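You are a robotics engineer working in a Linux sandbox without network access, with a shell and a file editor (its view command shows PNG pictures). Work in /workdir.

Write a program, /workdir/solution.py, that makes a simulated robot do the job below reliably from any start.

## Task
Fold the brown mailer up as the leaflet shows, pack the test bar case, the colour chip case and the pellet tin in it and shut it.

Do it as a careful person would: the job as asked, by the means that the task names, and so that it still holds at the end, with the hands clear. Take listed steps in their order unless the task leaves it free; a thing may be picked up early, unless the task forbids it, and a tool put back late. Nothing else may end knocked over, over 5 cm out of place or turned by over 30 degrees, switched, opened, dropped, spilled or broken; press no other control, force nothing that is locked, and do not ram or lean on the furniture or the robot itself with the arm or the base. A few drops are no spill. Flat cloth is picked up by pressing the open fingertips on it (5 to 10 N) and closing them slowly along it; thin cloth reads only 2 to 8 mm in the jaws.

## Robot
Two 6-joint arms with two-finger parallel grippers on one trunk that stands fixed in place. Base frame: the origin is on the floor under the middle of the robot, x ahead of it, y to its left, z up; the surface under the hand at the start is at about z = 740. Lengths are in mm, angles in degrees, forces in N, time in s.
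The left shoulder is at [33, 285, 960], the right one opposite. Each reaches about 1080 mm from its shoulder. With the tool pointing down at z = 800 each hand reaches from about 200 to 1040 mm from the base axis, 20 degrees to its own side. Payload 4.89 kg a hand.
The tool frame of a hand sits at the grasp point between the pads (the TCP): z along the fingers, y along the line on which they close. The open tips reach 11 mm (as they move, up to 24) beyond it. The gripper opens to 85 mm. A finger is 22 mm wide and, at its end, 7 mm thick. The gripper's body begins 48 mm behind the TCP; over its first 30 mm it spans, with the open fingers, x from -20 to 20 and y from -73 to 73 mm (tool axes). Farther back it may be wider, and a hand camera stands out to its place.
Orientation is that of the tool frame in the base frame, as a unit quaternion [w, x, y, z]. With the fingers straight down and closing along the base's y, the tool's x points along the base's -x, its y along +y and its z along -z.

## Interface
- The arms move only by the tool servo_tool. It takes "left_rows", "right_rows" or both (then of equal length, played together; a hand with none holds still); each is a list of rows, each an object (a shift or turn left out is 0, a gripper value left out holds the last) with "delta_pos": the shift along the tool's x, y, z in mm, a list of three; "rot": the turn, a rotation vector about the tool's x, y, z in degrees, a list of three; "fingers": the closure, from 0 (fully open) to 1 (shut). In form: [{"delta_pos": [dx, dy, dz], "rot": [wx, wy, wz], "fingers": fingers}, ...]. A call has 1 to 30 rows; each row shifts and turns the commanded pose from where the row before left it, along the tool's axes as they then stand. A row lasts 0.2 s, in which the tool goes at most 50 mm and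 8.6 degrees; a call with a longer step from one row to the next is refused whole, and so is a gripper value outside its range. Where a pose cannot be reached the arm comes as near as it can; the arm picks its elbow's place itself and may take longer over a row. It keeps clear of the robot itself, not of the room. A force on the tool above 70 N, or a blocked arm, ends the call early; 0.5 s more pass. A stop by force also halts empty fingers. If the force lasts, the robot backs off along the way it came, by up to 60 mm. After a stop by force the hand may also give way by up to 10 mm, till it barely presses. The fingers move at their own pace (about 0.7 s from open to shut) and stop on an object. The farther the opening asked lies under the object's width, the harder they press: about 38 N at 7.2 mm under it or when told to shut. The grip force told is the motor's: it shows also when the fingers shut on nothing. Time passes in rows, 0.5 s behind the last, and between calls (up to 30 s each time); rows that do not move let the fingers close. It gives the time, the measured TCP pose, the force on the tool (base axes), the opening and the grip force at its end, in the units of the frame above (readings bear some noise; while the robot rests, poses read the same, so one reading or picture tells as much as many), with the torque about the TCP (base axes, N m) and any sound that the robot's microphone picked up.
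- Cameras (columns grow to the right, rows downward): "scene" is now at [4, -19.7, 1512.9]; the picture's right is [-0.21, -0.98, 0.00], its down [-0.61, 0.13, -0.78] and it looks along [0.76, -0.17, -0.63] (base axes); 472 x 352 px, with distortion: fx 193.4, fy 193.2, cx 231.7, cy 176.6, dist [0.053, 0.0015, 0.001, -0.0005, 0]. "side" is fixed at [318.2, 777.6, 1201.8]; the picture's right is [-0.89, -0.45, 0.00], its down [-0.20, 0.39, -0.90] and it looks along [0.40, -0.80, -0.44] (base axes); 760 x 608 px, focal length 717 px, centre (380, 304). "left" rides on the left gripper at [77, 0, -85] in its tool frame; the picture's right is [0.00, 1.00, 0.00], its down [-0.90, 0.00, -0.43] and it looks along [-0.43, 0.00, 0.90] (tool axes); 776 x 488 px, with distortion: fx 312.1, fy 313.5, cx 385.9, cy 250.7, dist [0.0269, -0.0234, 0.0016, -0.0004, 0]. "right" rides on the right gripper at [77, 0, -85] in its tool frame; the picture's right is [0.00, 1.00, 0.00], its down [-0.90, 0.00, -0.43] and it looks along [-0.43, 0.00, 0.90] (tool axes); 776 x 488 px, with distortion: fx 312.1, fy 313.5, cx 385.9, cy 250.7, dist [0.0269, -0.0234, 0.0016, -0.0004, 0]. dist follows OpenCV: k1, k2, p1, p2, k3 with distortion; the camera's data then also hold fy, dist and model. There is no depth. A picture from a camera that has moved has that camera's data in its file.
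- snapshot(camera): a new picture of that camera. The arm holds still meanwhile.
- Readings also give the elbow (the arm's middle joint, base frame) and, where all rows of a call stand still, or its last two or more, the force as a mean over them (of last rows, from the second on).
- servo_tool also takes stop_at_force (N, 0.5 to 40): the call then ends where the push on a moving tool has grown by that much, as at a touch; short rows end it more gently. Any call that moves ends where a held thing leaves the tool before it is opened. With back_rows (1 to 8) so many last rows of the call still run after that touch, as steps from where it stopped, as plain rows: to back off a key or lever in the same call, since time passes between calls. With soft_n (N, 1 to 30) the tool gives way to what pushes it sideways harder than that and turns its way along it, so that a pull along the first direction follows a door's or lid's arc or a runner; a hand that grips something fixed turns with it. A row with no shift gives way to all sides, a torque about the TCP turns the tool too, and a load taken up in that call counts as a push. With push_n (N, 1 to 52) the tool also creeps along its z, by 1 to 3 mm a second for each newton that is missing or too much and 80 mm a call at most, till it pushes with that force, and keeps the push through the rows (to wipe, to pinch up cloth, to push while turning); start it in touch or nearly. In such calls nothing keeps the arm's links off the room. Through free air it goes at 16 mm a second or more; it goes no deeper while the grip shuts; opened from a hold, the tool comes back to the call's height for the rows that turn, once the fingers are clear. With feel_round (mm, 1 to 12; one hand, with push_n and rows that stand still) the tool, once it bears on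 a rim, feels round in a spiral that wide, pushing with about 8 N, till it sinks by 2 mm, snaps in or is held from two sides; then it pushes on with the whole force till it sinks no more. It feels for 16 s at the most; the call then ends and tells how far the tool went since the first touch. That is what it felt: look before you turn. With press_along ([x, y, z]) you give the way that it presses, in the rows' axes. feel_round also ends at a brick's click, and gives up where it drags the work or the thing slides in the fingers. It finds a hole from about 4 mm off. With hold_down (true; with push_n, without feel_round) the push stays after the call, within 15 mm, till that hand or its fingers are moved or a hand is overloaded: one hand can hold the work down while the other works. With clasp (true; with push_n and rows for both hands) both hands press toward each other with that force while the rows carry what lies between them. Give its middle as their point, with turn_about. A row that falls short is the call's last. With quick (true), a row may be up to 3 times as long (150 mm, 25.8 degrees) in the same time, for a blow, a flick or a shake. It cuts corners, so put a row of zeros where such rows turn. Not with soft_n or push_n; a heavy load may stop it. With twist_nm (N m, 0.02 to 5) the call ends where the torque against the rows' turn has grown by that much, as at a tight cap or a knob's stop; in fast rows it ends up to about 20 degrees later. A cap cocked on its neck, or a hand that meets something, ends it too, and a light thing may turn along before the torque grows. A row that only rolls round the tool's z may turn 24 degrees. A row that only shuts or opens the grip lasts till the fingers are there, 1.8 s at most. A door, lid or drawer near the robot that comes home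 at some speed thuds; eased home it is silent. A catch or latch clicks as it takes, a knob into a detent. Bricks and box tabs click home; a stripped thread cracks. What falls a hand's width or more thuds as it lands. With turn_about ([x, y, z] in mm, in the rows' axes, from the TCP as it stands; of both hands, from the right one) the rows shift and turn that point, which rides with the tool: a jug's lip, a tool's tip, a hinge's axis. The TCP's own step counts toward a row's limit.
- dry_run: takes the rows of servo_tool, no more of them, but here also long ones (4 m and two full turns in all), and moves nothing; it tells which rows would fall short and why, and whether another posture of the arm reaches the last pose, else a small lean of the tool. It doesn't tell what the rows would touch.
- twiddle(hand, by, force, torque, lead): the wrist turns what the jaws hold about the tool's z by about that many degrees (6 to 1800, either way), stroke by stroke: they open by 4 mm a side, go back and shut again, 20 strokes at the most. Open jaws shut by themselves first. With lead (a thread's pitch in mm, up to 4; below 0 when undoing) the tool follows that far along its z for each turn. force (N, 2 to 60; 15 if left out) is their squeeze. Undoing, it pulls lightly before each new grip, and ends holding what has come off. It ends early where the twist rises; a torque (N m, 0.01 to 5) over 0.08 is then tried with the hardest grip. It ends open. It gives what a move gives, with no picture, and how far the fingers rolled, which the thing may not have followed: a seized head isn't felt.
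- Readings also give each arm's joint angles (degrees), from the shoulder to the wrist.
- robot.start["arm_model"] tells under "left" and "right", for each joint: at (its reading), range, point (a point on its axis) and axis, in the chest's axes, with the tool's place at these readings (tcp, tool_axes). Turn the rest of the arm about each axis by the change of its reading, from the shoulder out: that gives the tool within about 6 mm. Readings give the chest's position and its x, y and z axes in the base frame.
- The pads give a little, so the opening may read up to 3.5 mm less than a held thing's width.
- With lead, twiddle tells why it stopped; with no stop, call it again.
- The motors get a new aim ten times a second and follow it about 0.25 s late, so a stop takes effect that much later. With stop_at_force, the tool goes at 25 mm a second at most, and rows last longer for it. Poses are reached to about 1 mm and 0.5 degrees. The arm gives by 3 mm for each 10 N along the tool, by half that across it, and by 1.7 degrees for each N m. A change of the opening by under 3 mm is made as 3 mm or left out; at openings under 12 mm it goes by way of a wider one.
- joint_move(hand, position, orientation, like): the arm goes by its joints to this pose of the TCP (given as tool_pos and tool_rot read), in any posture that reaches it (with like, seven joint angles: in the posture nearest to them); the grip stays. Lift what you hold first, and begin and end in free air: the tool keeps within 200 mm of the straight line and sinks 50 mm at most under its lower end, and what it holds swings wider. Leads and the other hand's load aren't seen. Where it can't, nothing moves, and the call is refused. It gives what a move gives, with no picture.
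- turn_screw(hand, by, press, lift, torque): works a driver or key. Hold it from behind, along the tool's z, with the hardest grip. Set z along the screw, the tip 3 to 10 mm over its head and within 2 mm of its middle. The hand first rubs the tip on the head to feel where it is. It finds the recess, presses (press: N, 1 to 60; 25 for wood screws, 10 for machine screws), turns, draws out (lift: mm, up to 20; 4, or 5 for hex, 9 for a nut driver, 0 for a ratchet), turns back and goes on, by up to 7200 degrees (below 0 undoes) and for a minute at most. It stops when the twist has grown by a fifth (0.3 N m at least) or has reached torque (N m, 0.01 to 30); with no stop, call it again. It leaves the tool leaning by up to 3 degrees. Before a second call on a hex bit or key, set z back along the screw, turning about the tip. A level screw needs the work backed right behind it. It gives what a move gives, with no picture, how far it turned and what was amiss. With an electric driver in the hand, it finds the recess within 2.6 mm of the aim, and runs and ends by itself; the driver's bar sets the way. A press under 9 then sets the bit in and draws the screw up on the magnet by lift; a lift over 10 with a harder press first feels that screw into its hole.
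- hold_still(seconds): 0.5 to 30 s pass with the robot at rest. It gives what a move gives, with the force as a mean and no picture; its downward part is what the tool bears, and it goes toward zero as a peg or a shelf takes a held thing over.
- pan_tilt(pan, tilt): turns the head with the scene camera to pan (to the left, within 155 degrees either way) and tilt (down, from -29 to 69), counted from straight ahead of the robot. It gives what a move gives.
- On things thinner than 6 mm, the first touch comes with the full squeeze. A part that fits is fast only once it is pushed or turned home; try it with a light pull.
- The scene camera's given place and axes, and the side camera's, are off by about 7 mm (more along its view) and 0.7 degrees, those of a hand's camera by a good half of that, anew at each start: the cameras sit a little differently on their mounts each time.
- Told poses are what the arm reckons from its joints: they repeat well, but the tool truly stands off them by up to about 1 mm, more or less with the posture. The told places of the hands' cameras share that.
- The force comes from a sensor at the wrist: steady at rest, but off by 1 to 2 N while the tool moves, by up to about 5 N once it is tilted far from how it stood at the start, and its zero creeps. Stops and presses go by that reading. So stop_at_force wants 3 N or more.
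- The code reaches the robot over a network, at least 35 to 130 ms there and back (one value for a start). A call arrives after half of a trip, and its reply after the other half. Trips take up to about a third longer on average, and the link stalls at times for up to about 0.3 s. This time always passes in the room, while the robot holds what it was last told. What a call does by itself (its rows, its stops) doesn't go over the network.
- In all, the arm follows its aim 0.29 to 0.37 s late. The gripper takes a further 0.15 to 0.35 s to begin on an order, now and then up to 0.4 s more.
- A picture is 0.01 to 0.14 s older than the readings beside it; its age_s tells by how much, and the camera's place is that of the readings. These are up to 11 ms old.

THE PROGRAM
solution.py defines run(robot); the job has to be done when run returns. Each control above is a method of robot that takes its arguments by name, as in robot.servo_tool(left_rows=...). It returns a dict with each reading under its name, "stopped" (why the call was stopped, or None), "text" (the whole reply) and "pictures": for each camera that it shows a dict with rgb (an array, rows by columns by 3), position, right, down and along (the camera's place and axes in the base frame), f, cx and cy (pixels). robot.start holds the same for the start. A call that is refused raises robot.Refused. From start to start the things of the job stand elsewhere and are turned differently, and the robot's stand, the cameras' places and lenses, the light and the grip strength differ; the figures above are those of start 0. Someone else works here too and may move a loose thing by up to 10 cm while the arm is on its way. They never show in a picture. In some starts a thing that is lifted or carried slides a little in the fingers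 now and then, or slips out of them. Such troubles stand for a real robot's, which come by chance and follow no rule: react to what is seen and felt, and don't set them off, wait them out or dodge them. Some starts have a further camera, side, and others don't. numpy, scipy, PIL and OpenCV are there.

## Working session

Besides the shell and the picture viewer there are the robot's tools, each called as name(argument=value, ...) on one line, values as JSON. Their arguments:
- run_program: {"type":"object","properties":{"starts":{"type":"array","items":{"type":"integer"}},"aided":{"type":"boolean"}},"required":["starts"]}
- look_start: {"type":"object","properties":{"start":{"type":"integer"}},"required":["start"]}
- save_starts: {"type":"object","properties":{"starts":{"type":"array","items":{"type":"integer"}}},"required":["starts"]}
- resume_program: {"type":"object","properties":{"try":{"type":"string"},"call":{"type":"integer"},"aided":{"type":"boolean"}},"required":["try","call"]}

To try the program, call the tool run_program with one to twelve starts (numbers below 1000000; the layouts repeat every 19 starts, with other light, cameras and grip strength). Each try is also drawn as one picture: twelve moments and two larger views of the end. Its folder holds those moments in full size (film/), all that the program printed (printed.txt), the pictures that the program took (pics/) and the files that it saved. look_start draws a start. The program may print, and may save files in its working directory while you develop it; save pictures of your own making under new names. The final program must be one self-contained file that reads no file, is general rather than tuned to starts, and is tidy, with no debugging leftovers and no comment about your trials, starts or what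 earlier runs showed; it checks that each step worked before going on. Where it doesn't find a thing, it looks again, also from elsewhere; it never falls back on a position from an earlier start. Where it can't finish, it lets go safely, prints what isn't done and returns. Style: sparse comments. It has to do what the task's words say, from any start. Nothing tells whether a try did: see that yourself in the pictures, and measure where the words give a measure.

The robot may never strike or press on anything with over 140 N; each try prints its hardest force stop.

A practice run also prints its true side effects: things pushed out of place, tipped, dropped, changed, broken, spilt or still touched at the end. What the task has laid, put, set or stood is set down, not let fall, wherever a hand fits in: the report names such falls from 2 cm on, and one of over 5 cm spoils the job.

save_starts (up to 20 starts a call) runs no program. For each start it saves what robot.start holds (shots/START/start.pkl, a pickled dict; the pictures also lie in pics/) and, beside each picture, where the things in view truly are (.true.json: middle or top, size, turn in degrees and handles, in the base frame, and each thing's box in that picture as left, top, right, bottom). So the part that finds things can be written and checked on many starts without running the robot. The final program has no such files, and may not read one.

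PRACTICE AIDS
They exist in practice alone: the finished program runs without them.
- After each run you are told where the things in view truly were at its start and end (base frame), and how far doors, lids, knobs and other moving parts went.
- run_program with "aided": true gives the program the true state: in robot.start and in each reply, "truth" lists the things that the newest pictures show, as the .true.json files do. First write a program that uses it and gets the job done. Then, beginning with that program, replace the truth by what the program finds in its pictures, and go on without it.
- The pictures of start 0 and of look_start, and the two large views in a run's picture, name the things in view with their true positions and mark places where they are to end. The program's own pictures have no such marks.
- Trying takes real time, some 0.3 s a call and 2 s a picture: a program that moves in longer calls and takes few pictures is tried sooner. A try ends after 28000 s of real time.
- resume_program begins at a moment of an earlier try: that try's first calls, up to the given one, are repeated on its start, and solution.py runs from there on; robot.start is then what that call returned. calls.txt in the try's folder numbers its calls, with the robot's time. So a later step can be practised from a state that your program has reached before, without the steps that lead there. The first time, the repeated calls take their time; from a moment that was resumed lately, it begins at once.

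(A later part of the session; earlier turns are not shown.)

```bash
cd /workdir && ./L
```

```text
== 034_start1
STEP find the mailer call 0 t=0
  cal #16 q=1.00 at=[779.3  50.7 138.3] err=[-0.7  0.7  0.3] 
  z 739.7433164562617 [ -0.8   0.7 -12.9   0.   -0.1   0.1] [-2.   2.1 -3.3 -0.2  0.1 -0.6]
  spots edge 468 {'test': array([-6. , -1.7]), 'colo': array([-8. , -1.7]), 'pell': array([-2. ,  2.3])}
STEP make room beside the pellet tin call 19 t=37
  see 22 pell (array([370.7, -19.6]), np.False_) (array([-3.6, -0.1]), False, 749.0, 0)
  see 24 pell (array([371.5, -19.6]), np.False_) (array([-3.6, -0.9]), False, 749.0, 0)
  see 26 pell (array([371.5, -19.6]), np.False_) (array([-3.6, -0.9]), False, 749.0, 0)
  spots edge 468 {'test': array([-6. , -1.7]), 'colo': array([-8. , -1.7]), 'pell': array([-2. ,  2.3])}
  see 30 pell (array([370.7, -19.6]), np.False_) (array([-3.6, -0.1]), False, 749.0, 0)
  see 32 pell (array([370.7, -19.6]), np.False_) (array([-3.6, -0.1]), False, 749.0, 0)
  see 34 pell (array([370.7, -19.6]), np.False_) (array([-3.6, -0.1]), False, 749.0, 0)
  see 36 pell None None
  see 38 pell (array([371.2, -16.9]), np.True_) (array([-0.9, -0.6]), False, 749.0, 0)
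  see 40 pell (array([371.2, -15.3]), np.False_) (array([ 0.7, -0.6]), False, 749.0, 0)
  see 42 pell (array([371.2, -15.3]), np.False_) (array([ 0.7, -0.6]), False, 749.0, 0)
  see 44 pell (array([370.4, -17.3]), np.True_) (array([-1.3,  0.2]), False, 749.0, 0)
  see 46 pell (array([371.2, -14.9]), np.False_) (array([ 1.1, -0.6]), False, 749.0, 0)
  see 48 pell (array([371.2, -19.7]), np.False_) (array([-3.7, -0.6]), False, 749.0, 0)
  see 50 pell (array([-316. ,  -55.3]), np.False_) (array([-39.3, 686.6]), False, 749.0, 0)
  see 52 pell (array([-286.4,   86.3]), np.False_) (array([102.3, 657. ]), False, 749.0, 0)
  see 54 pell (array([-286.4,   87.1]), np.False_) (array([103.1, 657. ]), False, 749.0, 0)
  see 56 pell (array([-286.4,   86.7]), np.False_) (array([102.7, 657. ]), False, 749.0, 0)
  see 58 pell (array([-286.4,   87.5]), np.False_) (array([103.5, 657. ]), False, 749.0, 0)
  see 60 pell (array([-286.4,   87.5]), np.False_) (array([103.5, 657. ]), False, 749.0, 0)
  see 62 pell (array([378.8, -19.3]), np.True_) (array([-3.3, -8.2]), False, 749.0, 0)
  see 64 pell (array([370.8, -19.3]), np.False_) (array([-3.3, -0.2]), False, 749.0, 0)
  see 66 pell (array([370.8, -19.3]), np.False_) (array([-3.3, -0.2]), False, 749.0, 0)
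  see 68 pell (array([369.2, -16.5]), np.True_) (array([-0.5,  1.4]), False, 749.0, 0)
  see 70 pell (array([370.8, -18.9]), np.False_) (array([-2.9, -0.2]), False, 749.0, 0)
  see 72 pell (array([370.8, -18.9]), np.False_) (array([-2.9, -0.2]), False, 749.0, 0)
  see 74 pell None None
  see 76 pell None None
make room beside the pellet tin: the pellet tin was not found
  look #81 q=1.00 at=[779.6  50.7 138.4] err=[-0.4  0.7  0.4] 
  see 84 pell (array([371.5, -18.8]), np.False_) (array([-2.8, -0.9]), False, 749.0, 0)
  see 86 pell (array([370.7, -19.6]), np.False_) (array([-3.6, -0.1]), False, 749.0, 0)
  see 88 pell (array([370.7, -19.6]), np.False_) (array([-3.6, -0.1]), False, 749.0, 0)
  spots edge 468 {'test': array([-6. , -1.7]), 'colo': array([-8. , -1.7]), 'pell': array([-2. ,  2.3])}
  see 92 pell (array([371.5, -18.8]), np.False_) (array([-2.8, -0.9]), False, 749.0, 0)
  see 94 pell (array([370.7, -18.8]), np.False_) (array([-2.8, -0.1]), False, 749.0, 0)
  see 96 pell (array([371.5, -15.6]), np.False_) (array([ 0.4, -0.9]), False, 749.0, 0)
  see 98 pell None None
  see 100 pell (array([371.2, -16.9]), np.True_) (array([-0.9, -0.6]), False, 749.0, 0)
  see 102 pell (array([371.2, -19.3]), np.False_) (array([-3.3, -0.6]), False, 749.0, 0)
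  see 104 pell (array([371.2, -19.3]), np.False_) (array([-3.3, -0.6]), False, 749.0, 0)
  see 106 pell (array([369.6, -17.3]), np.True_) (array([-1.3,  1. ]), False, 749.0, 0)
  see 108 pell (array([371.2, -19.7]), np.False_) (array([-3.7, -0.6]), False, 749.0, 0)
  see 110 pell (array([370.4, -18.9]), np.False_) (array([-2.9,  0.2]), False, 749.0, 0)
  see 112 pell (array([-319.2,  -59.3]), np.False_) (array([-43.3, 689.8]), False, 749.0, 0)
  see 114 pell (array([-316. ,  -55.3]), np.False_) (array([-39.3, 686.6]), False, 749.0, 0)
  see 116 pell (array([-286.4,   87.1]), np.False_) (array([103.1, 657. ]), False, 749.0, 0)
  see 118 pell (array([-286.4,   86.7]), np.False_) (array([102.7, 657. ]), False, 749.0, 0)
  see 120 pell (array([-286.4,   87.5]), np.False_) (array([103.5, 657. ]), False, 749.0, 0)
  see 122 pell (array([-286.4,   87.5]), np.False_) (array([103.5, 657. ]), False, 749.0, 0)
  see 124 pell (array([378.8, -18.5]), np.False_) (array([-2.5, -8.2]), False, 749.0, 0)
  see 126 pell (array([371.6, -19.3]), np.False_) (array([-3.3, -1. ]), False, 749.0, 0)
  see 128 pell (array([370.8, -19.3]), np.False_) (array([-3.3, -0.2]), False, 749.0, 0)
  see 130 pell (array([369.2, -17.3]), np.True_) (array([-1.3,  1.4]), False, 749.0, 0)
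  see 132 pell (array([371.6, -15.7]), np.False_) (array([ 0.3, -1. ]), False, 749.0, 0)
  see 134 pell (array([370.8, -19.7]), np.False_) (array([-3.7, -0.2]), False, 749.0, 0)
  see 136 pell None None
  see 138 pell None None
make room beside the pellet tin: the pellet tin was not found
  look #143 q=0.98 at=[779.4  50.7 138.4] err=[-0.6  0.7  0.4] 
  see 146 pell (array([370.7, -18.8]), np.False_) (array([-2.8, -0.1]), False, 749.0, 0)
  see 148 pell (array([370.7, -19.6]), np.False_) (array([-3.6, -0.1]), False, 749.0, 0)
  see 150 pell (array([371.5, -19.6]), np.False_) (array([-3.6, -0.9]), False, 749.0, 0)
  spots edge 468 {'test': array([-6. , -1.7]), 'colo': array([-8. , -1.7]), 'pell': array([-2. ,  2.3])}
  see 154 pell (array([370.7, -19.6]), np.False_) (array([-3.6, -0.1]), False, 749.0, 0)
  see 156 pell (array([370.7, -14.8]), np.False_) (array([ 1.2, -0.1]), False, 749.0, 0)
  see 158 pell (array([371.5, -19.6]), np.False_) (array([-3.6, -0.9]), False, 749.0, 0)
  see 160 pell None None
  see 162 pell (array([371.2, -16.9]), np.True_) (array([-0.9, -0.6]), False, 749.0, 0)
  see 164 pell (array([371.2, -19.3]), np.False_) (array([-3.3, -0.6]), False, 749.0, 0)
  see 166 pell (array([370.4, -19.3]), np.False_) (array([-3.3,  0.2]), False, 749.0, 0)
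  see 168 pell (array([370.4, -17.3]), np.True_) (array([-1.3,  0.2]), False, 749.0, 0)
  see 170 pell (array([371.2, -15.7]), np.False_) (array([ 0.3, -0.6]), False, 749.0, 0)
  see 172 pell (array([372. , -15.7]), np.False_) (array([ 0.3, -1.4]), False, 749.0, 0)
  see 174 pell (array([-319.2,  -59.3]), np.False_) (array([-43.3, 689.8]), False, 749.0, 0)
  see 176 pell (array([-287.2,   85.5]), np.False_) (array([101.5, 657.8]), False, 749.0, 0)
  see 178 pell (array([-286.4,   87.1]), np.False_) (array([103.1, 657. ]), False, 749.0, 0)
  see 180 pell (array([-286.4,   86.7]), np.False_) (array([102.7, 657. ]), False, 749.0, 0)
  see 182 pell (array([-286.4,   87.5]), np.False_) (array([103.5, 657. ]), False, 749.0, 0)
  see 184 pell (array([-286.4,   87.5]), np.False_) (array([103.5, 657. ]), False, 749.0, 0)
  see 186 pell (array([377.2, -20.9]), np.True_) (array([-4.9, -6.6]), False, 749.0, 0)
  see 188 pell (array([370. , -19.3]), np.False_) (array([-3.3,  0.6]), False, 749.0, 0)
  see 190 pell (array([370.8, -19.3]), np.False_) (array([-3.3, -0.2]), False, 749.0, 0)
  see 192 pell (array([369.2, -17.3]), np.True_) (array([-1.3,  1.4]), False, 749.0, 0)
  see 194 pell (array([370.8, -19.7]), np.False_) (array([-3.7, -0.2]), False, 749.0, 0)
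  see 196 pell (array([370.8, -18.9]), np.False_) (array([-2.9, -0.2]), False, 749.0, 0)
  see 198 pell None None
  see 200 pell None None
make room beside the pellet tin: the pellet tin was not found
  look #205 q=0.99 at=[779.5  50.6 138.3] err=[-0.5  0.6  0.3] 
  see 208 pell (array([371.4, -19.6]), np.False_) (array([-3.6, -0.9]), False, 749.0, 0)
  see 210 pell (array([371.4, -18.8]), np.False_) (array([-2.8, -0.9]), False, 749.0, 0)
  see 212 pell (array([371.4, -19.6]), np.False_) (array([-3.6, -0.9]), False, 749.0, 0)
  spots edge 468 {'test': array([-6. , -1.7]), 'colo': array([-8. , -1.7]), 'pell': array([-2. ,  2.3])}
  see 216 pell (array([371.4, -18.8]), np.False_) (array([-2.8, -0.9]), False, 749.0, 0)
  see 218 pell (array([371.4, -15.6]), np.False_) (array([ 0.4, -0.9]), False, 749.0, 0)
  see 220 pell (array([370.6, -19.6]), np.False_) (array([-3.6, -0.1]), False, 749.0, 0)
  see 222 pell None None
  see 224 pell (array([371.1, -16.9]), np.True_) (array([-0.9, -0.6]), False, 749.0, 0)
  see 226 pell (array([371.1, -19.3]), np.False_) (array([-3.3, -0.6]), False, 749.0, 0)
  see 228 pell (array([371.1, -19.3]), np.False_) (array([-3.3, -0.6]), False, 749.0, 0)
  see 230 pell (array([369.5, -17.3]), np.True_) (array([-1.3,  1. ]), False, 749.0, 0)
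  see 232 pell (array([371.1, -18.9]), np.False_) (array([-2.9, -0.6]), False, 749.0, 0)
  see 234 pell (array([371.1, -18.9]), np.False_) (array([-2.9, -0.6]), False, 749.0, 0)
  see 236 pell (array([-319.3,  -59.3]), np.False_) (array([-43.3, 689.8]), False, 749.0, 0)
  see 238 pell (array([-316.1,  -56.1]), np.False_) (array([-40.1, 686.6]), False, 749.0, 0)
  see 240 pell (array([-284.9,   88.7]), np.False_) (array([104.7, 655.4]), False, 749.0, 0)
  see 242 pell (array([-286.5,   87.5]), np.False_) (array([103.5, 657. ]), False, 749.0, 0)
  see 244 pell (array([-286.5,   87.5]), np.False_) (array([103.5, 657. ]), False, 749.0, 0)
  see 246 pell (array([-286.5,   87.5]), np.False_) (array([103.5, 657. ]), False, 749.0, 0)
  see 248 pell (array([378.7, -19.3]), np.True_) (array([-3.3, -8.2]), False, 749.0, 0)
  see 250 pell (array([370.7, -19.3]), np.False_) (array([-3.3, -0.2]), False, 749.0, 0)
  see 252 pell (array([370.7, -19.3]), np.False_) (array([-3.3, -0.2]), False, 749.0, 0)
  see 254 pell (array([369.1, -17.3]), np.True_) (array([-1.3,  1.4]), False, 749.0, 0)
  see 256 pell (array([370.7, -19.7]), np.False_) (array([-3.7, -0.2]), False, 749.0, 0)
  see 258 pell (array([370.7, -18.9]), np.False_) (array([-2.9, -0.2]), False, 749.0, 0)
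  see 260 pell None None
  see 262 pell None None
make room beside the pellet tin: the pellet tin was not found
Not done: could not make room beside the pellet tin; the steps after it are left undone too.
END t=298 real=337
== 034_start16
STEP find the mailer call 0 t=0
  cal #16 q=1.00 at=[746.7 -75.5 -79.9] err=[ 0.7 -0.5  0.1] 
  z 739.6685182075233 [ 1.1 -0.3  7.2  0.5  0.1 -0.3] [ 0.8  6.1 -4.5  0.3  0.3  0.2]
  spots edge 566 {'test': array([-10.2,  -2.1]), 'colo': array([-5.2, -1.1]), 'pell': array([-2.2,  3.9])}
STEP make room beside the pellet tin call 19 t=37
  see 22 pell (array([380.3,   0.8]), np.False_) (array([-2.2,  1.5]), False, 749.0, 0)
  see 24 pell (array([380.3,   0.8]), np.False_) (array([-2.2,  1.5]), False, 749.0, 0)
  see 26 pell (array([380.3,   0.8]), np.False_) (array([-2.2,  1.5]), False, 749.0, 0)
  spots edge 566 {'test': array([-10.2,  -2.1]), 'colo': array([-5.2, -1.1]), 'pell': array([-2.2,  3.9])}
  see 30 pell (array([381.1,   0.8]), np.False_) (array([-2.2,  0.7]), False, 749.0, 0)
  see 32 pell (array([380.3,   0.8]), np.False_) (array([-2.2,  1.5]), False, 749.0, 0)
  see 34 pell (array([380.3,   1.6]), np.False_) (array([-1.4,  1.5]), False, 749.0, 0)
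  see 36 pell None None
  see 38 pell (array([382.7,   4.4]), np.True_) (array([ 1.4, -1. ]), False, 749.0, 0)
  see 40 pell (array([380.3,   1.2]), np.False_) (array([-1.8,  1.4]), False, 749.0, 0)
  see 42 pell (array([380.3,   1.2]), np.False_) (array([-1.8,  1.4]), False, 749.0, 0)
  see 44 pell None None
  see 46 pell (array([-326.1,  130. ]), np.False_) (array([127. , 707.8]), False, 749.0, 0)
  see 48 pell (array([-326.1,  129.2]), np.False_) (array([126.2, 707.8]), False, 749.0, 0)
  see 50 pell (array([-326.1,  129.2]), np.False_) (array([126.2, 707.8]), False, 749.0, 0)
  see 52 pell (array([-326.9,  128.8]), np.False_) (array([125.8, 708.6]), False, 749.0, 0)
  see 54 pell (array([-326.1,  128.8]), np.False_) (array([125.8, 707.8]), False, 749.0, 0)
  see 56 pell (array([-326.1,  128.8]), np.False_) (array([125.8, 707.8]), False, 749.0, 0)
  see 58 pell (array([379.9,   4.4]), np.True_) (array([1.4, 1.8]), False, 749.0, 0)
  see 60 pell (array([382.3,   1.2]), np.False_) (array([-1.8, -0.6]), False, 749.0, 0)
  see 62 pell (array([381.5,   0.4]), np.False_) (array([-2.6,  0.2]), False, 749.0, 0)
  see 64 pell None None
  see 66 pell None None
  see 68 pell (array([-732.9,  274.4]), np.False_) (array([ 271.4, 1114.6]), False, 749.0, 0)
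  see 70 pell None None
make room beside the pellet tin: the pellet tin was not found
  look #75 q=0.98 at=[746.4 -75.4 -79.8] err=[ 0.4 -0.4  0.2] 
  see 78 pell (array([380.4,   0.8]), np.False_) (array([-2.2,  1.5]), False, 749.0, 0)
  see 80 pell (array([380.4,   1.6]), np.False_) (array([-1.4,  1.5]), False, 749.0, 0)
  see 82 pell (array([381.2,   0.8]), np.False_) (array([-2.2,  0.7]), False, 749.0, 0)
  spots edge 566 {'test': array([-10.2,  -2.1]), 'colo': array([-5.2, -1.1]), 'pell': array([-2.2,  3.9])}
  see 86 pell (array([382.8,   5.6]), np.False_) (array([ 2.6, -0.9]), False, 749.0, 0)
  see 88 pell (array([382.8,   1.6]), np.True_) (array([-1.4, -0.9]), False, 749.0, 0)
STEP make room beside the colour chip case call 88 t=115
  see 90 colo (array([-370.4,  -61.2]), np.True_) (array([ 0.8, -0.7]), 0.0, 748.0, 0)
  see 92 colo (array([-370.8,  -60.8]), np.True_) (array([ 1.2, -0.3]), 0.0, 748.0, 0)
  see 102 colo (array([-446.5,  -54.2]), np.True_) (array([ 0.8, -0.6]), 0.0, 748.0, 0)
STEP make room beside the test bar case call 102 t=142
  see 104 test (array([-323.3,  127.7]), np.True_) (array([ 0.7, -0.8]), 0.4, 749.0, 0)
  see 106 test (array([-322.8,  128.1]), np.True_) (array([ 1.1, -1.3]), 0.8, 749.0, 0)
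  see 116 test (array([-425.9,  124.5]), np.True_) (array([ 0.5, -0.2]), 0.4, 749.0, 0)
STEP lay the mailer straight call 116 t=164
  look #119 q=0.97 at=[746.5 -75.7 -79.9] err=[ 0.5 -0.7  0.1] 
  look #128 q=0.97 at=[720.5 -21.2 -87.9] err=[ 0.5 -1.2  0.1] 
  look #137 q=0.96 at=[716.7  -6.7 -89.3] err=[ 0.7 -0.7 -0.3] 
STEP raise the front wall call 137 t=196
END t=196 real=208
== 034_start6
STEP find the mailer call 0 t=0
  cal #16 q=1.00 at=[ 703.1   81.3 -105.1] err=[-0.9  0.3 -0.1] 
  z 739.0431715513893 [-0.1 -1.3 -5.9 -0.2  0.1  0.2] [-1.7  0.4 -4.5 -0.2  0.3  0.2]
  spots edge 513 {'test': array([-12.2,  -2.8]), 'colo': array([-3.2,  5.2]), 'pell': array([-7.2, -1.8])}
STEP make room beside the colour chip case call 19 t=37
  see 22 colo (array([-315.6,  180.7]), np.True_) (array([0.7, 0.6]), -0.4, 748.0, 0)
  see 24 colo (array([-314.7,  180.9]), np.True_) (array([ 0.9, -0.2]), -0.1, 748.0, 0)
  see 34 colo (array([-411.9,  133. ]), np.True_) (array([-0. ,  0.9]), 0.3, 748.0, 0)
STEP make room beside the test bar case call 34 t=61
  see 36 test (array([-307.9,   36.7]), np.True_) (array([-0.3,  0.9]), 0.0, 749.0, 0)
  see 38 test (array([-309.1,   37.1]), np.True_) (array([0.1, 2.1]), 0.0, 749.0, 0)
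  see 48 test (array([-389.3,   -7.2]), np.True_) (array([-0.2,  0.3]), 0.5, 749.0, 0)
STEP make room beside the pellet tin call 48 t=84
  see 50 pell (array([225.4, 217.6]), np.True_) (array([1.6, 0.6]), False, 749.0, 0)
  see 52 pell (array([225.4, 217.6]), np.True_) (array([1.6, 0.6]), False, 749.0, 0)
  see 62 pell (array([370.8, 150.8]), np.True_) (array([-0.2,  0.2]), False, 749.0, 0)
STEP lay the mailer straight call 62 t=106
  look #65 q=0.98 at=[ 703.3   81.3 -105.2] err=[-0.7  0.3 -0.2] 
  look #74 q=0.98 at=[667.2  27.4 -93.4] err=[-0.8  0.4  0.6] 
  look #83 q=0.97 at=[665.    9.1 -91.3] err=[-1.   0.1 -0.3] 
STEP raise the front wall call 83 t=136
END t=136 real=138
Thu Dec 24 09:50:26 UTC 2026
```

```bash
cd /workdir && cat dev/core.py && cat B L
```

```text
import re
from collections import namedtuple

import numpy as np
import cv2
from scipy.spatial.transform import Rotation

X, Y, Z = np.eye(3)
HANDS, SIDES = ('left', 'right'), (-1, 1)
CARD = 2.6
OPEN = 85.0


def vec(*v):
    return np.array(v, float)


def unit(v):
    v = np.asarray(v, float)
    return v / np.linalg.norm(v)


def rot(axis, deg):
    return cv2.Rodrigues(unit(axis) * np.radians(deg))[0]


def cs(deg):
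    return np.cos(np.radians(deg)), np.sin(np.radians(deg))


def wrap(deg, period=360):
    return (deg + period / 2) % period - period / 2


def hand_of(side):
    return 'right' if side > 0 else 'left'


def span(a, b, step):
    return np.linspace(a, b, int(np.ceil(abs(b - a) / step)) + 1)


def upright(camera=-Y):
    """Tool pointing down, with its camera toward the given side."""
    x = unit(camera)
    return np.c_[x, np.cross(-Z, x), -Z]


def lean(toward, deg, camera=-Y):
    return rot(np.cross(Z, toward), deg) @ upright(camera)


def reach(gap):
    """How far the fingertips stand beyond the TCP at an opening."""
    return np.sqrt(57.5 ** 2 - (gap / 2 - 5.7) ** 2) - 32.9


def tip(p, R, gap=0.0):
    """Way point with the middle between the fingertips at p."""
    return np.asarray(p, float) - R[:, 2] * reach(gap), R, gap


def pad(p, R, side, gap=OPEN):
    """Way point with the inner tip edge of the finger on the given side at p."""
    return tip(p - R[:, 1] * np.sign(R[:, 1] @ side) * gap / 2, R, gap)


def watch(eye, target, camera=-Y):
    """Way point from which the hand's camera, standing at eye, sees the target clear of the fingers."""
    back = unit(np.subtract(eye, target))
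    R = lean(back * (1, 1, 0), np.degrees(np.arccos(back[2])), camera) @ rot(Y, 12)
    return eye - R @ (77, 0, -85), R, OPEN


class Trouble(Exception):
    pass


class Arms:
    """Moves both hands through way points given in a frame that lies on the table."""

    def __init__(self, robot):
        self.robot, self.last, self.aim = robot, robot.start, {}
        self.origin, self.axes = np.zeros(3), np.eye(3)
        self.clicks = 0
        self.sync(*HANDS)

    def call(self, tool, **arguments):
        self.last = getattr(self.robot, tool)(**arguments)
        self.clicks += str(self.last.get('heard')).count('click')
        return self.last

    def wait(self, seconds):
        self.call('hold_still', seconds=seconds)

    def set_frame(self, origin, yaw):
        self.origin, self.axes = vec(*origin), rot(Z, yaw)

    def measured(self, hand):
        w, x, y, z = self.last[hand + '_tool_rot']
        return vec(*self.last[hand + '_tool_pos']), Rotation.from_quat([x, y, z, w]).as_matrix()

    def sync(self, *hands):
        for hand in hands:
            self.aim[hand] = self.measured(hand)

    def local(self, pose):
        return self.axes.T @ (pose[0] - self.origin), self.axes.T @ pose[1]

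    def at(self, hand):
        return self.local(self.aim[hand])

    def fingertip(self, hand):
        p, R = self.local(self.measured(hand))
        return p + R[:, 2] * reach(self.gap(hand))

    def force(self, hand):
        return self.axes.T @ vec(*self.last.get(hand + '_mean force', self.last[hand + '_ft_force']))

    def gap(self, hand):
        return self.last[hand + '_opening']

    def plan(self, ways, step, turn):
        """Cuts way points into rows; each comes with its end pose and the number of its way point."""
        plan, now = [], {h: self.aim[h] for h in ways}
        for i in range(max(map(len, ways.values()))):
            legs = {}
            for hand, way in ways.items():
                p, R, gap = way[min(i, len(way) - 1)]
                spin = Rotation.from_matrix(now[hand][1].T @ self.axes @ R).as_rotvec(degrees=True)
                legs[hand] = self.origin + self.axes @ p - now[hand][0], spin, gap
            n = max(max(np.linalg.norm(d) / step, np.linalg.norm(s) / turn) for d, s, _ in legs.values())
            n = max(1, int(np.ceil(n - 1e-6)))
            for _ in range(n):
                rows = {}
                for hand, (shift, spin, gap) in legs.items():
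                    p, R = now[hand]
                    rows[hand] = {'delta_pos': (R.T @ shift / n).tolist(), 'rot': (spin / n).tolist()}
                    if gap is not None:
                        rows[hand]['fingers'] = float(np.clip(1 - gap / OPEN, 0, 1))
                    now[hand] = p + shift / n, R @ Rotation.from_rotvec(spin / n, degrees=True).as_matrix()
                plan.append((rows, dict(now), i))
        return plan

    def move(self, ways, step=40.0, turn=8.0, rest=0, laden=False, **options):
        """Plays lists of (position, axes, opening) per hand together; tells whether a touch ended it."""
        for _ in range(8):
            plan = self.plan(ways, step, turn)
            plan += [({h: {} for h in ways}, *plan[-1][1:])] * rest
            for i in range(0, len(plan), 30):
                part = plan[i:i + 30]
                why = self.call('servo_tool', **{h + '_rows': [p[0][h] for p in part] for h in ways}, **options)['stopped']
                if why:
                    break
                self.aim.update(part[-1][1])
            else:
                if any(np.linalg.norm(self.aim[h][0] - self.measured(h)[0]) > 30 for h in ways):
                    self.sync(*ways)
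                    raise Trouble('a pose was out of reach')
                return False
            self.sync(*ways)
            if 'as was asked' in why:
                return True
            if laden or 'left the tool' not in why:
                raise Trouble(why)
            # Card that touches both fingers counts as held, and its leaving them is no mishap.
            row = re.search(r'row (\d+)', why)
            k = part[min(int(row[1]), len(part)) - 1 if row else 0][2]
            ways = {h: way[min(k, len(way) - 1):] for h, way in ways.items()}
        raise Trouble('the move was stopped again and again')

    def shift(self, hand, by, gap=None, **options):
        p, R = self.at(hand)
        return self.move({hand: [(p + by, R, gap)]}, **options)

    def feel(self, hand, by, force=3, step=1.0, **options):
        """Moves until the hand touches something; tells whether it did."""
        return self.shift(hand, by, step=step, stop_at_force=force, **options)

    def press(self, hand, force, drag=(0, 0, 0)):
        """Bears down and keeps doing so; drag leans the fingertip against a push to come."""
        R = self.aim[hand][1]
        rows = [{}] * 6 + [{'delta_pos': (R.T @ self.axes @ vec(*drag) / 2).tolist()}] * 2 + [{}] * 2
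        for _ in range(4):
            self.call('servo_tool', **{hand + '_rows': rows}, push_n=force, hold_down=True,
                      press_along=(R.T @ -Z).tolist())
            self.sync(hand)
            if not self.last['stopped'] and self.force(hand)[2] > 0.7 * force:
                return
        raise Trouble('the hand could not bear down')
#!/usr/bin/env python3
# ./B [final] [until=STEP] [from=RUN:STEP]
import sys,pickle,ast
src=''.join(open(f'/workdir/dev/{f}.py').read() for f in ('core','see','job'))
if 'final' not in sys.argv:
    src+=open('/workdir/dev/dbg.py').read()
    for a in sys.argv[1:]:
        k,v=a.split('=',1)
        if k=='until': src+=f'UNTIL={v!r}\n'
        if k=='from':
            r,w=v.split(':'); S=pickle.load(open(f'/workdir/runs/{r}/saved.pkl','rb')); w=[x for x in S if w in x][0]
            src+=f'RESUME={(w,S[w])!r}\n'; print(w,'call',pickle.loads(S[w])[0])
        if k=='with': src+=open(f'/workdir/dev/{v}.py').read()
ast.parse(src); open('/workdir/solution.py','w').write(src)
#!/bin/bash
# ./L [run prefix]: short logs
P=${1:-$(ls /workdir/runs | tail -1 | cut -d_ -f1)}
for D in /workdir/runs/${P}*; do echo "== $(basename $D)"; grep -v "^   c " $D/log.txt | cut -c1-170; grep -A12 Traceback $D/printed.txt | tail -4; done; date
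```

```bash
cd /workdir && cat dev/see.py
```

```text
def mirrored(half):
    return half + [(-u, v) for u, v in reversed(half)]


def blank():
    """The flat mailer: for each panel its parent, a point and the axis of its crease, and its outline."""
    panels = {
        'base': (None, None, None, mirrored([(98.3, -56.5), (98.3, 56.5)])),
        'front': ('base', -56.5 * Y, -X, mirrored([(7, -111), (12, -119.7), (95.5, -119.7), (95.5, -56.5)])),
        'back': ('base', 56.5 * Y, X, mirrored([(95.5, 56.5), (95.5, 119.6)])),
        'lid': ('back', 119.6 * Y, X, mirrored([(87.5, 119.6), (87.5, 229)])),
        'tuck': ('lid', 229 * Y, X, mirrored([(82.4, 229), (82.4, 266), (79, 277), (72, 283.5), (62, 286.6)]))}
    ear = [(95, 60), (144, 60), (147.8, 65), (147.8, 102), (123, 115.7), (95, 117.5)]
    wing = [(87, 121.5), (101, 126), (114, 134), (126, 146.5), (141.3, 168.5), (141.3, 204.3), (87, 223)]
    inner = [(168.2, 53.7), (229.8, 51), (229.8, 41), (232, 39), (232, 21), (229.8, 19)]
    for side in SIDES:
        hand = hand_of(side)
        for name, parent, crease, outline in (
                ('front ear', 'front', 95, [(u, -v) for u, v in ear]),
                ('back ear', 'back', 95, ear),
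                ('wall', 'base', 98.3, [(98.3, -58), (161.3, -58), (161.3, 58), (98.3, 58)]),
                ('top', hand + ' wall', 161.3, [(161.3, -54), (168.2, -54), (168.2, 54), (161.3, 54)]),
                ('inner', hand + ' top', 168.2, inner + [(u, -v) for u, v in reversed(inner)]),
                ('wing', 'lid', 87, wing)):
            panels[f'{hand} {name}'] = parent, side * crease * X, -side * Y, [(side * u, v) for u, v in outline]
    return panels


PANELS = blank()
BAR, CHIPS, TIN = 'test bar case', 'colour chip case', 'pellet tin'
SIZES = {BAR: (92, 44, 18), CHIPS: (78, 50, 17), TIN: (52, 52, 18)}
MIDDLE = vec(0, 47, 0)
Thing = namedtuple('Thing', 'place yaw sure')
MOUNTS = {hand: [f'{hand} camera {i}' for i in range(6)] for hand in HANDS}


def edge_marks(outline):
    """Points along an outline, each with its outward normal."""
    corners = np.array(outline, float)
    turn = np.sign(cv2.contourArea(corners.astype(np.float32), True))
    marks = []
    for a, b in zip(corners, np.roll(corners, -1, 0)):
        length, d = np.linalg.norm(b - a), unit(b - a)
        if length > 15:
            marks += [(*(a + d * t), turn * d[1], -turn * d[0]) for t in span(4, length - 4, 5)]
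    return np.array(marks)


MARKS = {name: edge_marks(panel[3]) for name, panel in PANELS.items()}


def placed(state):
    """Axes and origin of each panel in the base frame."""
    frames = {}
    for name, (parent, point, axis, _) in PANELS.items():
        if parent is None:
            frames[name] = rot(Z, state['yaw']), vec(state['x'], state['y'], state['z'] + CARD / 2)
        else:
            (R, t), D = frames[parent], rot(axis, state[name])
            frames[name] = R @ D, t + R @ (point - D @ point)
    return frames


def sample(image, px):
    px = px.astype(np.float32)
    return cv2.remap(np.float32(image), px[..., 0], px[..., 1], cv2.INTER_LINEAR)


def grid(middle, half_x, half_y, step, z):
    x, y = (m + np.arange(-half, half, step) for m, half in zip(middle, (half_x, half_y)))
    return np.stack(np.broadcast_arrays(x[None], y[:, None], z), -1).astype(float)


class Picture:
    def __init__(self, camera, data):
        self.camera, self.data, self.rgb = camera, data, data['rgb'].astype(np.float32)
        self.position = vec(*data['position'])
        self.axes = np.array([data['right'], data['down'], data['along']], float).T
        self.free = np.ones(self.rgb.shape[:2], bool)
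        if camera in HANDS:
            self.free[int(data['cy']) + 55:] = False

    def balance(self, white):
        """Sorts the pixels into card and table, given the table's colour."""
        self.colour = self.rgb / np.float32(white)
        r, g, b = cv2.split(cv2.GaussianBlur(self.colour, (0, 0), 0.8))
        self.light = (r + g + b) / 3 + 1e-3
        self.warmth = self.colour[..., 0] - self.colour[..., 2]
        self.card = (r - b > 0.27 * self.light) & (r - g > 0.15 * self.light) & (self.light > 0.1) & self.free
        self.table = (abs(r - b) < 0.2 * self.light) & (abs(r - g) < 0.12 * self.light) & (self.light > 0.5) & self.free

    def brightest(self, state):
        """The colour of the table top, which is the lightest large thing in a wide view."""
        px = self.project(grid((760, 0), 200, 480, 10, state['z']), state)
        rgb = sample(self.rgb, px)[sample(self.free, px) > 0.9]
        low, high = np.percentile(rgb[:, 2], (55, 85))
        return np.median(rgb[(rgb[:, 2] >= low) & (rgb[:, 2] <= high)], 0)

    def eye(self, state):
        if self.camera not in MOUNTS:
            return self.position, self.axes
        fix = vec(*(state[k] for k in MOUNTS[self.camera]))
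        return self.position + self.axes @ fix[:3], self.axes @ cv2.Rodrigues(np.radians(fix[3:]))[0]

    def project(self, points, state):
        position, axes = self.eye(state)
        p, data = (points - position) @ axes, self.data
        depth = np.maximum(p[..., 2], 1e-3)
        x, y = np.clip(p[..., 0] / depth, -1.8, 1.8), np.clip(p[..., 1] / depth, -1.4, 1.4)
        k1, k2, p1, p2, k3 = data.get('dist', [0] * 5)
        r2 = np.minimum(x * x + y * y, 2.6)
        grow = 1 + r2 * (k1 + r2 * (k2 + r2 * k3))
        x, y = x * grow + 2 * p1 * x * y + p2 * (r2 + 2 * x * x), y * grow + 2 * p2 * x * y + p1 * (r2 + 2 * y * y)
        return np.stack([data['f'] * x + data['cx'], data.get('fy', data['f']) * y + data['cy']], -1)

    def face(self, frame, flat):
        """Points on the side of a panel that this camera sees."""
        R, t = frame
        return np.asarray(flat) @ R[:, :2].T + t + R[:, 2] * np.sign((self.position - t) @ R[:, 2]) * CARD / 2

    def silhouette(self, state, frames):
        mask = np.zeros(self.free.shape, np.uint8)
        for name, panel in PANELS.items():
            px = self.project(self.face(frames[name], panel[3]), state)
            cv2.fillPoly(mask, [np.round(px * 8).astype(np.int32)], 1, shift=3)
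        return mask

    def misfit(self, state, frames):
        """The number of pixels that speak against a state, less those that speak for it."""
        mask = self.silhouette(state, frames).view(bool)
        return np.count_nonzero(mask & self.table) - np.count_nonzero(mask & self.card)

    def edges(self, state, frames, within):
        """Finds the card's edge near each mark on the outline: marks, their normals and the edge's offset."""
        mask = self.silhouette(state, frames).astype(np.float32)
        steps = np.arange(-within - 5, within + 5.1, 0.5)
        found, tried = {}, 0
        for name, marks in MARKS.items():
            at = lambda flat: self.project(self.face(frames[name], flat), state)
            px, along = at(marks[:, :2]), at(marks[:, :2] + marks[:, [3, 2]] * (-1, 1))
            normal = (along - px)[:, ::-1] * (1, -1)
            normal /= np.linalg.norm(normal, axis=1, keepdims=True) + 1e-9
            normal *= np.sign(((at(marks[:, :2] + marks[:, 2:]) - px) * normal).sum(1))[:, None]
            line = lambda image, d: sample(image, px[:, None] + normal[:, None] * d[:, None])
            outer = (line(mask, vec(2, 4, 7)).max(1) < 0.5) & (line(mask, vec(-2, -4)).min(1) > 0.5)
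            outer &= line(self.free, vec(-5, 5)).min(1) > 0.9
            if not outer.any():
                continue
            card, table, warmth = (line(image, steps) for image in (self.card, self.table, self.warmth))
            fall = np.maximum(warmth[:, :-2] - warmth[:, 2:], 0)
            rows = []
            for i in np.flatnonzero(outer):
                ends = [k for k in np.flatnonzero((card[i, :-1] >= 0.5) & (card[i, 1:] < 0.5))
                        if 9 < k < len(steps) - 10 and card[i, k - 5] > 0.5 and table[i, k + 9] > 0.5]
                tried += card[i].max() > 0.5 or table[i].max() > 0.5
                if ends:
                    k = min(ends, key=lambda k: abs(steps[k]))
                    weight = fall[i, k - 6:k + 4] ** 2 + 1e-9
                    offset = weight @ steps[k - 5:k + 5] / weight.sum()
                    rows.append((*marks[i, :2], *normal[i], px[i] @ normal[i] + offset))
            if rows:
                found[name] = np.array(rows)
        return found, tried


def settle(state, errors, loose, scale, rounds=3):
    """Robust least squares over the loose entries of a state; loose maps each to its guess and spread."""
    keys = list(loose)
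    guess, spread = np.array([loose[k] for k in keys], float).T
    for _ in range(rounds):
        e = errors(state)
        J = np.array([(errors({**state, k: state[k] + 0.02}) - e) / 0.02 for k in keys]).T
        weight = 0.3 / (1 + (e / scale) ** 2)
        off = (vec(*(state[k] for k in keys)) - guess) / spread ** 2
        step = np.linalg.solve(J.T @ (J * weight[:, None]) + np.diag(spread ** -2), J.T @ (e * weight) + off)
        state = {**state, **{k: state[k] - d for k, d in zip(keys, step)}}
    return state


def fit(pictures, state, spreads, searches=(12, 6, 3, 2)):
    """Lays the mailer's outline on the pictures; gives the state and the share of the outline that was met."""
    loose = {k: (state[k], s) for k, s in spreads.items()}
    for within in searches:
        frames = placed(state)
        edges = [picture.edges(state, frames, within) for picture in pictures]

        def errors(state):
            frames = placed(state)
            return np.concatenate([(picture.project(picture.face(frames[name], rows[:, :2]), state) * rows[:, 2:4]).sum(1)
                                   - rows[:, 4] for picture, (found, _) in zip(pictures, edges) for name, rows in found.items()])
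        if sum(len(rows) for found, _ in edges for rows in found.values()) < 20:
            return state, 0.0
        state = settle(state, errors, loose, within / 4)
    return state, np.count_nonzero(abs(errors(state)) < 1.2) / sum(tried for _, tried in edges)


def scan(pictures, state, key, values):
    """Tries values for one entry of a state and keeps the best; a change has to pay."""
    def cost(value):
        trial = {**state, key: value}
        frames = placed(trial)
        return sum(picture.misfit(trial, frames) for picture in pictures) + 2 * abs(value - state[key])
    return {**state, key: min(values, key=cost)}


def find_edge(picture, state):
    """How far ahead the table begins."""
    points = grid((600, 0), 330, 420, 3, state['z'])
    top = sample(picture.table | picture.card & (picture.light > 0.45), picture.project(points, state)) > 0.5
    top = cv2.morphologyEx(np.uint8(top), cv2.MORPH_OPEN, np.ones((1, 15), np.uint8))
    return float(np.median(points[0, top.argmax(1), 0]))


def find_blank(picture, state):
    """The place of the flat mailer, roughly, or None."""
    points = grid((740, 0), 420, 520, 4, state['z'])
    card = sample(picture.card & (picture.light > 0.4), picture.project(points, state)) > 0.5
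    count, labels, stats, _ = cv2.connectedComponentsWithStats(np.uint8(card))
    if count < 2 or stats[1:, 4].max() * 16 < 40000:
        return None
    middle = points[labels == 1 + stats[1:, 4].argmax()].mean(0)

    def turned(yaw):
        x, y, _ = middle - rot(Z, yaw) @ MIDDLE
        return {**state, 'x': x, 'y': y, 'yaw': yaw}
    return hunt([picture], min(map(turned, range(-180, 180, 6)), key=lambda s: picture.misfit(s, placed(s))), 0.3)


def hunt(pictures, state, width=1.0):
    """Searches for a mailer that is not where it was thought to be."""
    for share in (width, width / 2, width / 4):
        for key, size in (('x', 130), ('y', 130), ('yaw', 30)):
            state = scan(pictures, state, key, state[key] + share * size * np.linspace(-1, 1, 15))
    return state


def find_case(picture, state, name, points):
    length, width, height = SIZES[name]
    r, g, b = cv2.split(cv2.GaussianBlur(picture.colour, (0, 0), 0.6))
    tint = np.minimum(b - g, b - r) if name == BAR else np.minimum(g - r, g - b)
    painted = (tint > (0.3 if name == BAR else 0.17) * picture.light) & (picture.light > 0.1)
    step = points[0, 1, 0] - points[0, 0, 0]
    shadows = []
    for z in (1, height - 1):
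        mask = np.uint8(sample(painted, picture.project(points + z * Z, state)) > 0.5)
        count, labels = cv2.connectedComponents(cv2.dilate(mask, np.ones((int(18 / step),) * 2, np.uint8)))
        if count < 2:
            return None
        largest = 1 + np.bincount(labels[mask > 0], minlength=count)[1:].argmax()
        hull = cv2.convexHull(cv2.findNonZero(mask * (labels == largest)))
        shadows.append(cv2.fillConvexPoly(np.zeros_like(mask), hull, 1) > 0)
    # What the case covers both at its foot and at its top is its footprint.
    inside = points[shadows[0] & shadows[1]][:, :2]
    if len(inside) * step ** 2 < 0.25 * length * width:
        return None
    (x, y), (a, b), turn = cv2.minAreaRect(np.float32(inside))
    error = max(abs(max(a, b) + step - length), abs(min(a, b) + step - width))
    return Thing(vec(x, y, state['z']), turn if a > b else turn + 90, error < 7)


def find_tin(picture, state, points):
    length, _, height = SIZES[TIN]
    step = points[0, 1, 0] - points[0, 0, 0]
    px = picture.project(points + height * Z, state)
    light = cv2.GaussianBlur(np.log(sample(picture.light, px) + 0.05), (0, 0), 1.0)
    seen = cv2.erode(np.uint8(sample(picture.light, px) > 0.01), np.ones((9, 9), np.uint8))
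    down, across = (g * seen for g in np.gradient(light))
    strength = across ** 2 + down ** 2 + 0.025 ** 2
    n = int(length / 2 / step) + 3
    y, x = np.mgrid[-n:n + 1, -n:n + 1] * step
    ring, angle = np.exp(-((np.hypot(x, y) - length / 2) / step) ** 2), np.arctan2(y, x)
    ring /= ring.sum()
    score = (cv2.filter2D((across ** 2 - down ** 2) / strength, -1, ring * np.cos(2 * angle))
             + cv2.filter2D(2 * across * down / strength, -1, ring * np.sin(2 * angle)))
    tint = sample(abs(picture.warmth) > 0.3 * picture.light, px)
    score -= np.maximum(cv2.blur(tint, (n + 1,) * 2) - 0.35, 0)
    best = np.unravel_index(score.argmax(), score.shape)
    return Thing(points[best], None, score[best] > 0.55) if score[best] > 0.35 else None


def find_thing(picture, state, name, points):
    return find_tin(picture, state, points) if name == TIN else find_case(picture, state, name, points)


def find_spots(picture, state, points):
    """Rough places of the things to pack: the bluest spot, the greenest, and a grey one that is darker than the table."""
    step = points[0, 1, 0] - points[0, 0, 0]
    disc = lambda mm: cv2.getStructuringElement(cv2.MORPH_ELLIPSE, (2 * round(mm / step / 2) + 1,) * 2)
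    mean = lambda image, mm: cv2.filter2D(np.float32(image), -1, disc(mm) / disc(mm).sum(), borderType=cv2.BORDER_REPLICATE)
    px = picture.project(points + 12 * Z, state)
    seen = sample(picture.free, px) > 0.99
    colour, light = sample(picture.colour, px), sample(picture.light, px)
    r, g, b = cv2.split(mean(colour, 80) / (mean(light, 80)[..., None] + 0.05))
    card = cv2.dilate(np.uint8(sample(picture.card, px) > 0.5), disc(10)) > 0
    dark = np.clip(1 - light / (cv2.morphologyEx(light, cv2.MORPH_CLOSE, disc(90)) + 1e-3), 0, 0.4) * ~card
    blue, green = 2 * np.minimum(b - g, b - r), 4 * np.minimum(g - r, g - b)
    grey = 3 * (mean(dark, 60) - mean(dark, 130)) - 3 * np.maximum(np.maximum(blue, green) - 0.03, 0)
    grey -= 10 * mean(light < 0.25, 100) + (mean(light, 130) < 0.55)
    spots = {}
    for name, score in ((BAR, blue), (CHIPS, green), (TIN, grey)):
        best = np.unravel_index((score * seen).argmax(), score.shape)
        if score[best] > 0.1:
            spots[name] = points[best]
    return spots


class Eyes:
    """Knows where the mailer is, how far each crease is bent and how the hands' cameras truly sit."""

    def __init__(self, robot):
        self.robot, self.whites = robot, {}
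        self.state = dict.fromkeys([*PANELS, *MOUNTS['left'], *MOUNTS['right'], 'x', 'y', 'yaw'], 0.0)
        self.state['z'] = 740.0

    def take(self, camera):
        picture = Picture(camera, self.robot.snapshot(camera=camera)['pictures'][camera])
        if camera not in self.whites:
            self.whites[camera] = picture.brightest(self.state)
        picture.balance(self.whites[camera])
        return picture

    def calibrate(self, pictures):
        spreads = {'x': 20, 'y': 20, 'yaw': 10}
        state, _ = fit(pictures, hunt(pictures[:2], self.state), spreads, (16, 8))
        for keys in MOUNTS.values():
            spreads.update(zip(keys, (3, 3, 7, 0.4, 0.4, 0.4)))
        state, share = fit(pictures, state, spreads, (12, 6, 3, 2, 2))
        if share < 0.65:
            raise Trouble('the mailer was not made out')
        self.state = state

    def track(self, pictures, expected):
        """Measures the mailer anew; expected holds a guess for each crease that has been worked since."""
        guess = {**self.state, **expected}
        spreads = {'x': 5, 'y': 5, 'yaw': 3, **{k: 6 for k in PANELS if k in expected or abs(guess[k]) > 3}}

        def refine(state):
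            for key in expected:
                state = scan(pictures, state, key, [state[key], *range(-45, 126, 5)])
            return fit(pictures, state, spreads)
        state, share = refine(guess)
        if share < 0.6:
            state, share = max((state, share), refine(hunt(pictures, guess)), key=lambda result: result[1])
        self.share = share
        if share < 0.4:
            raise Trouble('the mailer was not made out')
        self.state = state
```

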